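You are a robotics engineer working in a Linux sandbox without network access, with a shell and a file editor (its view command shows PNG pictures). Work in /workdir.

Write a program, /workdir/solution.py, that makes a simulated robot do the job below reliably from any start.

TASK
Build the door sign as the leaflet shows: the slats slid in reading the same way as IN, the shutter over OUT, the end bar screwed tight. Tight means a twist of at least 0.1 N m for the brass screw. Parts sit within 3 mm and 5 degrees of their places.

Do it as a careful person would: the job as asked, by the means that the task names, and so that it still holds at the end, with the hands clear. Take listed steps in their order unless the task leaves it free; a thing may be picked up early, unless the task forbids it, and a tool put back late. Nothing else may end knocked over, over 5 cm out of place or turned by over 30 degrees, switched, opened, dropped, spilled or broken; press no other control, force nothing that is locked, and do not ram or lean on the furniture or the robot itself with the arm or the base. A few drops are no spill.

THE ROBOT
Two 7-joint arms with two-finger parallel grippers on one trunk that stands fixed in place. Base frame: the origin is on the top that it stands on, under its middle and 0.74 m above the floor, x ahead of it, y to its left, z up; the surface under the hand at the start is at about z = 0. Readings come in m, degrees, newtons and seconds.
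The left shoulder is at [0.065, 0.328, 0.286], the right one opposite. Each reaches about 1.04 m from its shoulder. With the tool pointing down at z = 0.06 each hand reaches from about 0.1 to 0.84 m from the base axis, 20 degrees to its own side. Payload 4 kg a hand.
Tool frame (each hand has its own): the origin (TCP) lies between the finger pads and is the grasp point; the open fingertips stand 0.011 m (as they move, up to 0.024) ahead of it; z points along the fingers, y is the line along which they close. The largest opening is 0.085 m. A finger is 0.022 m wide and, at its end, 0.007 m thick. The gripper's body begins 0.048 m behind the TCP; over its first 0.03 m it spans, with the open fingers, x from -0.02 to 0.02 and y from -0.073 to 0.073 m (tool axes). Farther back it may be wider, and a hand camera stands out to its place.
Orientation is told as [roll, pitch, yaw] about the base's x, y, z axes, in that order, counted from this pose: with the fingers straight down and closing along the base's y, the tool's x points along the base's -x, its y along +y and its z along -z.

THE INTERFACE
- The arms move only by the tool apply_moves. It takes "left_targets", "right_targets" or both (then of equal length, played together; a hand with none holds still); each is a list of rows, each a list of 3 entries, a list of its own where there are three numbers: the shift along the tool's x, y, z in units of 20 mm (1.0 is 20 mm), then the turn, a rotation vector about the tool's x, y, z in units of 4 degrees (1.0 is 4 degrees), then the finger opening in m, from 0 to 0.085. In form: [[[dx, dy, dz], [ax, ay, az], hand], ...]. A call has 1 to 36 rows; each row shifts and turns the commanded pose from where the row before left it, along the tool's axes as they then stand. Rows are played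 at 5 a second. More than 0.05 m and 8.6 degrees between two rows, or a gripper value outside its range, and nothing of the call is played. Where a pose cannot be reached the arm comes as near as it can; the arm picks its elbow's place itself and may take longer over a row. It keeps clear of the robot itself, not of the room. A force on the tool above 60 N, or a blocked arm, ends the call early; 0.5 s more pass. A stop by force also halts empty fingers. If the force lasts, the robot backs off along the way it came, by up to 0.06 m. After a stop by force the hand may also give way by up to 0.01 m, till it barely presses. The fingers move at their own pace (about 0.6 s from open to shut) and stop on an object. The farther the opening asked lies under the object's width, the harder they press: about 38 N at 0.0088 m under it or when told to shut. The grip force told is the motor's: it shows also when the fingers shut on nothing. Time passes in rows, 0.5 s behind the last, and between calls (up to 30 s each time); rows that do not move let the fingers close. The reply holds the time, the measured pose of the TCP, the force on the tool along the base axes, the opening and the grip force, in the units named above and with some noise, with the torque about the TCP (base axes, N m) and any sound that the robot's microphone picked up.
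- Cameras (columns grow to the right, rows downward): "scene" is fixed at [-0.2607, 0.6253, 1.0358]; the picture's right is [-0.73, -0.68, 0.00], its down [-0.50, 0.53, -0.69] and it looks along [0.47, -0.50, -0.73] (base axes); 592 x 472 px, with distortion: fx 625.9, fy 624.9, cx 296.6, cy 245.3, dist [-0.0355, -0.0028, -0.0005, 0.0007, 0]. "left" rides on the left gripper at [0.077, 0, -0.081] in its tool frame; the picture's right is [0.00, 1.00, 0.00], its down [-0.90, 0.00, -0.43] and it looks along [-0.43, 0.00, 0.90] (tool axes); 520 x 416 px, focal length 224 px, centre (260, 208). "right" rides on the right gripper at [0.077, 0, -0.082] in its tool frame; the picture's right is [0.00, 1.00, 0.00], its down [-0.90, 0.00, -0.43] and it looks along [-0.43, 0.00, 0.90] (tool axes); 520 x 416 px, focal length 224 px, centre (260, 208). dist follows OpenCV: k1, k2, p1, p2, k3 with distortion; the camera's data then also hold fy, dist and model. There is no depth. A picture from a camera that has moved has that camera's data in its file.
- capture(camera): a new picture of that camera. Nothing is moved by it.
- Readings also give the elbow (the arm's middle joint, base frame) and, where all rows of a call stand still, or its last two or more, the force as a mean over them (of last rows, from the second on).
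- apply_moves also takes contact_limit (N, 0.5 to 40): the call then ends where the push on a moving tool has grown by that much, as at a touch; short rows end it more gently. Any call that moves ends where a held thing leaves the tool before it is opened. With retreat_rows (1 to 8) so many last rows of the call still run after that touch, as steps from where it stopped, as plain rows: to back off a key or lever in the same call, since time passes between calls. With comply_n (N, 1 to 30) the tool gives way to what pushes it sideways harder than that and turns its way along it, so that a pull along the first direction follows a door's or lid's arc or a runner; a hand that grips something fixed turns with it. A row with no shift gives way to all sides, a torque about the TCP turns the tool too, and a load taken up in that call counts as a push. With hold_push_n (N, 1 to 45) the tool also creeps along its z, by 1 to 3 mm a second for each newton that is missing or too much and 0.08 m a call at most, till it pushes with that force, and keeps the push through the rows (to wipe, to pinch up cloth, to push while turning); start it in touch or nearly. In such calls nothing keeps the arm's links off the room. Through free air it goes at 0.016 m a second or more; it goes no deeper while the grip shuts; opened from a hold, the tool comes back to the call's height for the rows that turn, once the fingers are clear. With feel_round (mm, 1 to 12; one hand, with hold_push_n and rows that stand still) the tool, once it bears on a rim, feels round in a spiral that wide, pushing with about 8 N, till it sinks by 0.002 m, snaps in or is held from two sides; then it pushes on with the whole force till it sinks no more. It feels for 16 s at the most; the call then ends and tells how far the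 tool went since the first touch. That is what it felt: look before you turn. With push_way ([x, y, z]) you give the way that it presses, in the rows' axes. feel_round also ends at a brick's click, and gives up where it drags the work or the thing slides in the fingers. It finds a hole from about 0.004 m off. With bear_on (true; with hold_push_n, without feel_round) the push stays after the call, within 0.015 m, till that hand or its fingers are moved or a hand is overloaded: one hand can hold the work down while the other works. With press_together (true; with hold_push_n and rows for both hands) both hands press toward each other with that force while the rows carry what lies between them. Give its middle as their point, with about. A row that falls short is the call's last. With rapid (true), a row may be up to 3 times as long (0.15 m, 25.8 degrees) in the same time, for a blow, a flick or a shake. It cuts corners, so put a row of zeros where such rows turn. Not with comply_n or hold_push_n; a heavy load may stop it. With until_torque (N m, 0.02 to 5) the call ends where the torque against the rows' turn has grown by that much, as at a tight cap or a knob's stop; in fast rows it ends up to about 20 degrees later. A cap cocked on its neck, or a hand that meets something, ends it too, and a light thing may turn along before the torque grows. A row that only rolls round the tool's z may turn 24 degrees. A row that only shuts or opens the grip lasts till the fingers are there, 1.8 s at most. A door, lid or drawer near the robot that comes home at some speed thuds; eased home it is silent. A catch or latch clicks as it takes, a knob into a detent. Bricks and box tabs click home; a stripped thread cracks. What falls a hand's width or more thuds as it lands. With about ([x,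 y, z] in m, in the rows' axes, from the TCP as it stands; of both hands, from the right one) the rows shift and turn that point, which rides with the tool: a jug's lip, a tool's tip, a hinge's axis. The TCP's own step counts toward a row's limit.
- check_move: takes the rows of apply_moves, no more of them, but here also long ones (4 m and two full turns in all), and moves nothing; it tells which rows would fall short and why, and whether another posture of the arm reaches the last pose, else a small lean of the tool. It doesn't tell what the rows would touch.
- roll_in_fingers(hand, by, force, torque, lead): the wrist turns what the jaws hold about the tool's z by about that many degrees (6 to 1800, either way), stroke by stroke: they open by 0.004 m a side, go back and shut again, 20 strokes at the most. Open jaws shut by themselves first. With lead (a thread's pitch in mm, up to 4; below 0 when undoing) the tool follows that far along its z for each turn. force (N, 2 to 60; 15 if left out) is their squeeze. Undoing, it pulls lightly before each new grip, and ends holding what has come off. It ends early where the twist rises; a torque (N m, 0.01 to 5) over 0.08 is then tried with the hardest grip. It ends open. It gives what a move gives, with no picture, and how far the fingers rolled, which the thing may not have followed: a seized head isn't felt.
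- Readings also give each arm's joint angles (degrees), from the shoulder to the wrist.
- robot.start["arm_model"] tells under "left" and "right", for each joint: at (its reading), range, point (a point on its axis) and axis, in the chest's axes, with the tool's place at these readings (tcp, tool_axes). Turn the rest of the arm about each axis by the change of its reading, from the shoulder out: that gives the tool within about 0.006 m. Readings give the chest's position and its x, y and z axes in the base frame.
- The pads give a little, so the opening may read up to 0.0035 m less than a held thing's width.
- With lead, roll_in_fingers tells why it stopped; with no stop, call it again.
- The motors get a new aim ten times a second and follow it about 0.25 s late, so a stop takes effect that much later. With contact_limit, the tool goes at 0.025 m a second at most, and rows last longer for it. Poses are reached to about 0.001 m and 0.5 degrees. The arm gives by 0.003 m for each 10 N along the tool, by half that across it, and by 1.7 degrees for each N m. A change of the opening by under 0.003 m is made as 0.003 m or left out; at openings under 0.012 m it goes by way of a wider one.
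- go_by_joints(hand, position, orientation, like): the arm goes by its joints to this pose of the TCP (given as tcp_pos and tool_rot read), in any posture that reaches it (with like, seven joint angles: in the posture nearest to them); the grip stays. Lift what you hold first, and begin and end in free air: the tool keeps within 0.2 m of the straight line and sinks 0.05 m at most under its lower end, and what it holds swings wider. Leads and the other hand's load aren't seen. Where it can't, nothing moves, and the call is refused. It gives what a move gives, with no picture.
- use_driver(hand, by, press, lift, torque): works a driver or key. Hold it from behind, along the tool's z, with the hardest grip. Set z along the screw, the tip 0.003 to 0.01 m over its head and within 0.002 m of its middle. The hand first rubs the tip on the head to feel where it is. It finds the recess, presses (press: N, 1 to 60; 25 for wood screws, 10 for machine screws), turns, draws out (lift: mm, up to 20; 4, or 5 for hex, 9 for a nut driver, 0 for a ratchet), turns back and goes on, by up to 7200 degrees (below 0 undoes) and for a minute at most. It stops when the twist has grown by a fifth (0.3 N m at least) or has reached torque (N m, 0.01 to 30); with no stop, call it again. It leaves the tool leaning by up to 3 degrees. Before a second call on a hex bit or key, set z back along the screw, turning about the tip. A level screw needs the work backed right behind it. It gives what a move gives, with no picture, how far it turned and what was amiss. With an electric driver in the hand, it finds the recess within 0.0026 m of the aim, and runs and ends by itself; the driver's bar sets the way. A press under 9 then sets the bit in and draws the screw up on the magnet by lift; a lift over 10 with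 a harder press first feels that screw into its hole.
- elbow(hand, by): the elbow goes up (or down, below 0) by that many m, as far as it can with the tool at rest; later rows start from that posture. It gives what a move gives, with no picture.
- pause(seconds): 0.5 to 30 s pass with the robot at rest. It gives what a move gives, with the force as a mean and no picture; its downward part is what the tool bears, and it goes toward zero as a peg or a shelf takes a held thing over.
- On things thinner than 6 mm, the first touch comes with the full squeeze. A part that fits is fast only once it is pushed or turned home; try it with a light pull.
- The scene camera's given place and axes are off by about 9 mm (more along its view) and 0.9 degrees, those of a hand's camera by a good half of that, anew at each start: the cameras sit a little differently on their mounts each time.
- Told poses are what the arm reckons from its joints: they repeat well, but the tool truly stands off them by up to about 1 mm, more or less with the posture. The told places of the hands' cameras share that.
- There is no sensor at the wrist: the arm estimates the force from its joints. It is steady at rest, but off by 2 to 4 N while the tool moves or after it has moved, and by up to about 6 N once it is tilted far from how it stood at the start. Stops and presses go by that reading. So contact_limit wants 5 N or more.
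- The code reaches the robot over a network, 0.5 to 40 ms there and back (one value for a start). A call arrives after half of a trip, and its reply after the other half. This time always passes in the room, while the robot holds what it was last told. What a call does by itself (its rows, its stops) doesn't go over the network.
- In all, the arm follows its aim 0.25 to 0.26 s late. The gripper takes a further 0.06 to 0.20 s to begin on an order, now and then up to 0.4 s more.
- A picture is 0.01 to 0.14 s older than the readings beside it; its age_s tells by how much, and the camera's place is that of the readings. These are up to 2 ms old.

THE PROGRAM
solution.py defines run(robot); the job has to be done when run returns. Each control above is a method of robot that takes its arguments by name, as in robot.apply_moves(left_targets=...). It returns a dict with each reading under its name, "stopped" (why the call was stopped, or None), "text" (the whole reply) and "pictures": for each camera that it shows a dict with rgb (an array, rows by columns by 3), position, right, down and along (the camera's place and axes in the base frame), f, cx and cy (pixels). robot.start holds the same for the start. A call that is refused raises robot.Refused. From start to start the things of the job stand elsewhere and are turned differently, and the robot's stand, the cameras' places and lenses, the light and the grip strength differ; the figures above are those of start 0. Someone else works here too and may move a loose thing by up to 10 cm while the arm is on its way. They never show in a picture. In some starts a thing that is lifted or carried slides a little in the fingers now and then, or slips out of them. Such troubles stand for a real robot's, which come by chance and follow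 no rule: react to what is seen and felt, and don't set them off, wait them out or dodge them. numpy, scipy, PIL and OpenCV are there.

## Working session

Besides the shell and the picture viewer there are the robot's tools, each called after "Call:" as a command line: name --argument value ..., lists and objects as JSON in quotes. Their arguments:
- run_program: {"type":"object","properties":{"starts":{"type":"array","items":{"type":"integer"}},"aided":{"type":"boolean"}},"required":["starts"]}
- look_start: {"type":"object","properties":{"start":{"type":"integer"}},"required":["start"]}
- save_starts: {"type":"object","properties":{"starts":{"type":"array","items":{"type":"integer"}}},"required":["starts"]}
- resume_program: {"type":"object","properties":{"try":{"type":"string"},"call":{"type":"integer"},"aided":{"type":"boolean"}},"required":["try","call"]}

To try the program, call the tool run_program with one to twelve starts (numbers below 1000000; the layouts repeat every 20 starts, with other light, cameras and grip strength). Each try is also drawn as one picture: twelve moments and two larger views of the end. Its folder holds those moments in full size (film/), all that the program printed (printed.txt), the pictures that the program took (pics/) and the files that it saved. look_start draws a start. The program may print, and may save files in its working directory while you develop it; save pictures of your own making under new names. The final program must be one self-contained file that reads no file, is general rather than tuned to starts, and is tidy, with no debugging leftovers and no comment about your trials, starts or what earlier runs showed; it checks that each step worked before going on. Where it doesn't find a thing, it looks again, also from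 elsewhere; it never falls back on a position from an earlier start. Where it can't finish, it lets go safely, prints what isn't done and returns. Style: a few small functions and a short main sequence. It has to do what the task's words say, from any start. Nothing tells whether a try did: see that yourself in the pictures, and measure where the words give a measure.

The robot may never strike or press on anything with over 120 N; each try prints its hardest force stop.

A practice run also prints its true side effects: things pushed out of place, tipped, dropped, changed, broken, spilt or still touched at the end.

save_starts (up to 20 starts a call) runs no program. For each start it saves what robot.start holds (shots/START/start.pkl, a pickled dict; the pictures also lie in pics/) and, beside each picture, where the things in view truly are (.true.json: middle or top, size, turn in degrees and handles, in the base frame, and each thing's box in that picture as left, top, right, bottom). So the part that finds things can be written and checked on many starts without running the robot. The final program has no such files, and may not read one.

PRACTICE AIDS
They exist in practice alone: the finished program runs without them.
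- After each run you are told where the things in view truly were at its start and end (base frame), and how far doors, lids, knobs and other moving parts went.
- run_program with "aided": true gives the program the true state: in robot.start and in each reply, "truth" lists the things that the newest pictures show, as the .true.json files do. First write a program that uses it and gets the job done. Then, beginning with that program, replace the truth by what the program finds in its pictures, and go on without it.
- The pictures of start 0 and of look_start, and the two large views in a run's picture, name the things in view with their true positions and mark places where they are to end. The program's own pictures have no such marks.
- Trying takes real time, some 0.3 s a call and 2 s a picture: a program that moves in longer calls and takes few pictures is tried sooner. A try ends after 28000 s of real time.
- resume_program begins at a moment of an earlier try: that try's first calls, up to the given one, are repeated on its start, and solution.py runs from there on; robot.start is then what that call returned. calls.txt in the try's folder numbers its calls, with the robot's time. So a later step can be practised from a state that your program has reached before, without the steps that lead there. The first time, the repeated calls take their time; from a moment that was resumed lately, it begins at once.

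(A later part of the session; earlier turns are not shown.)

View /tmp/e.png

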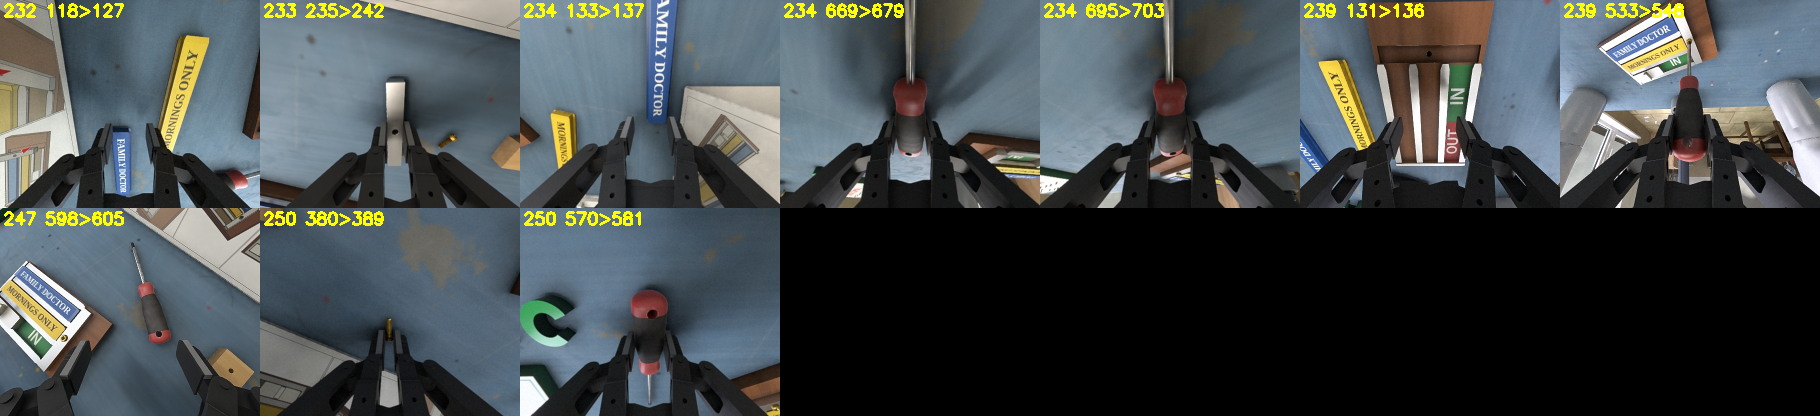

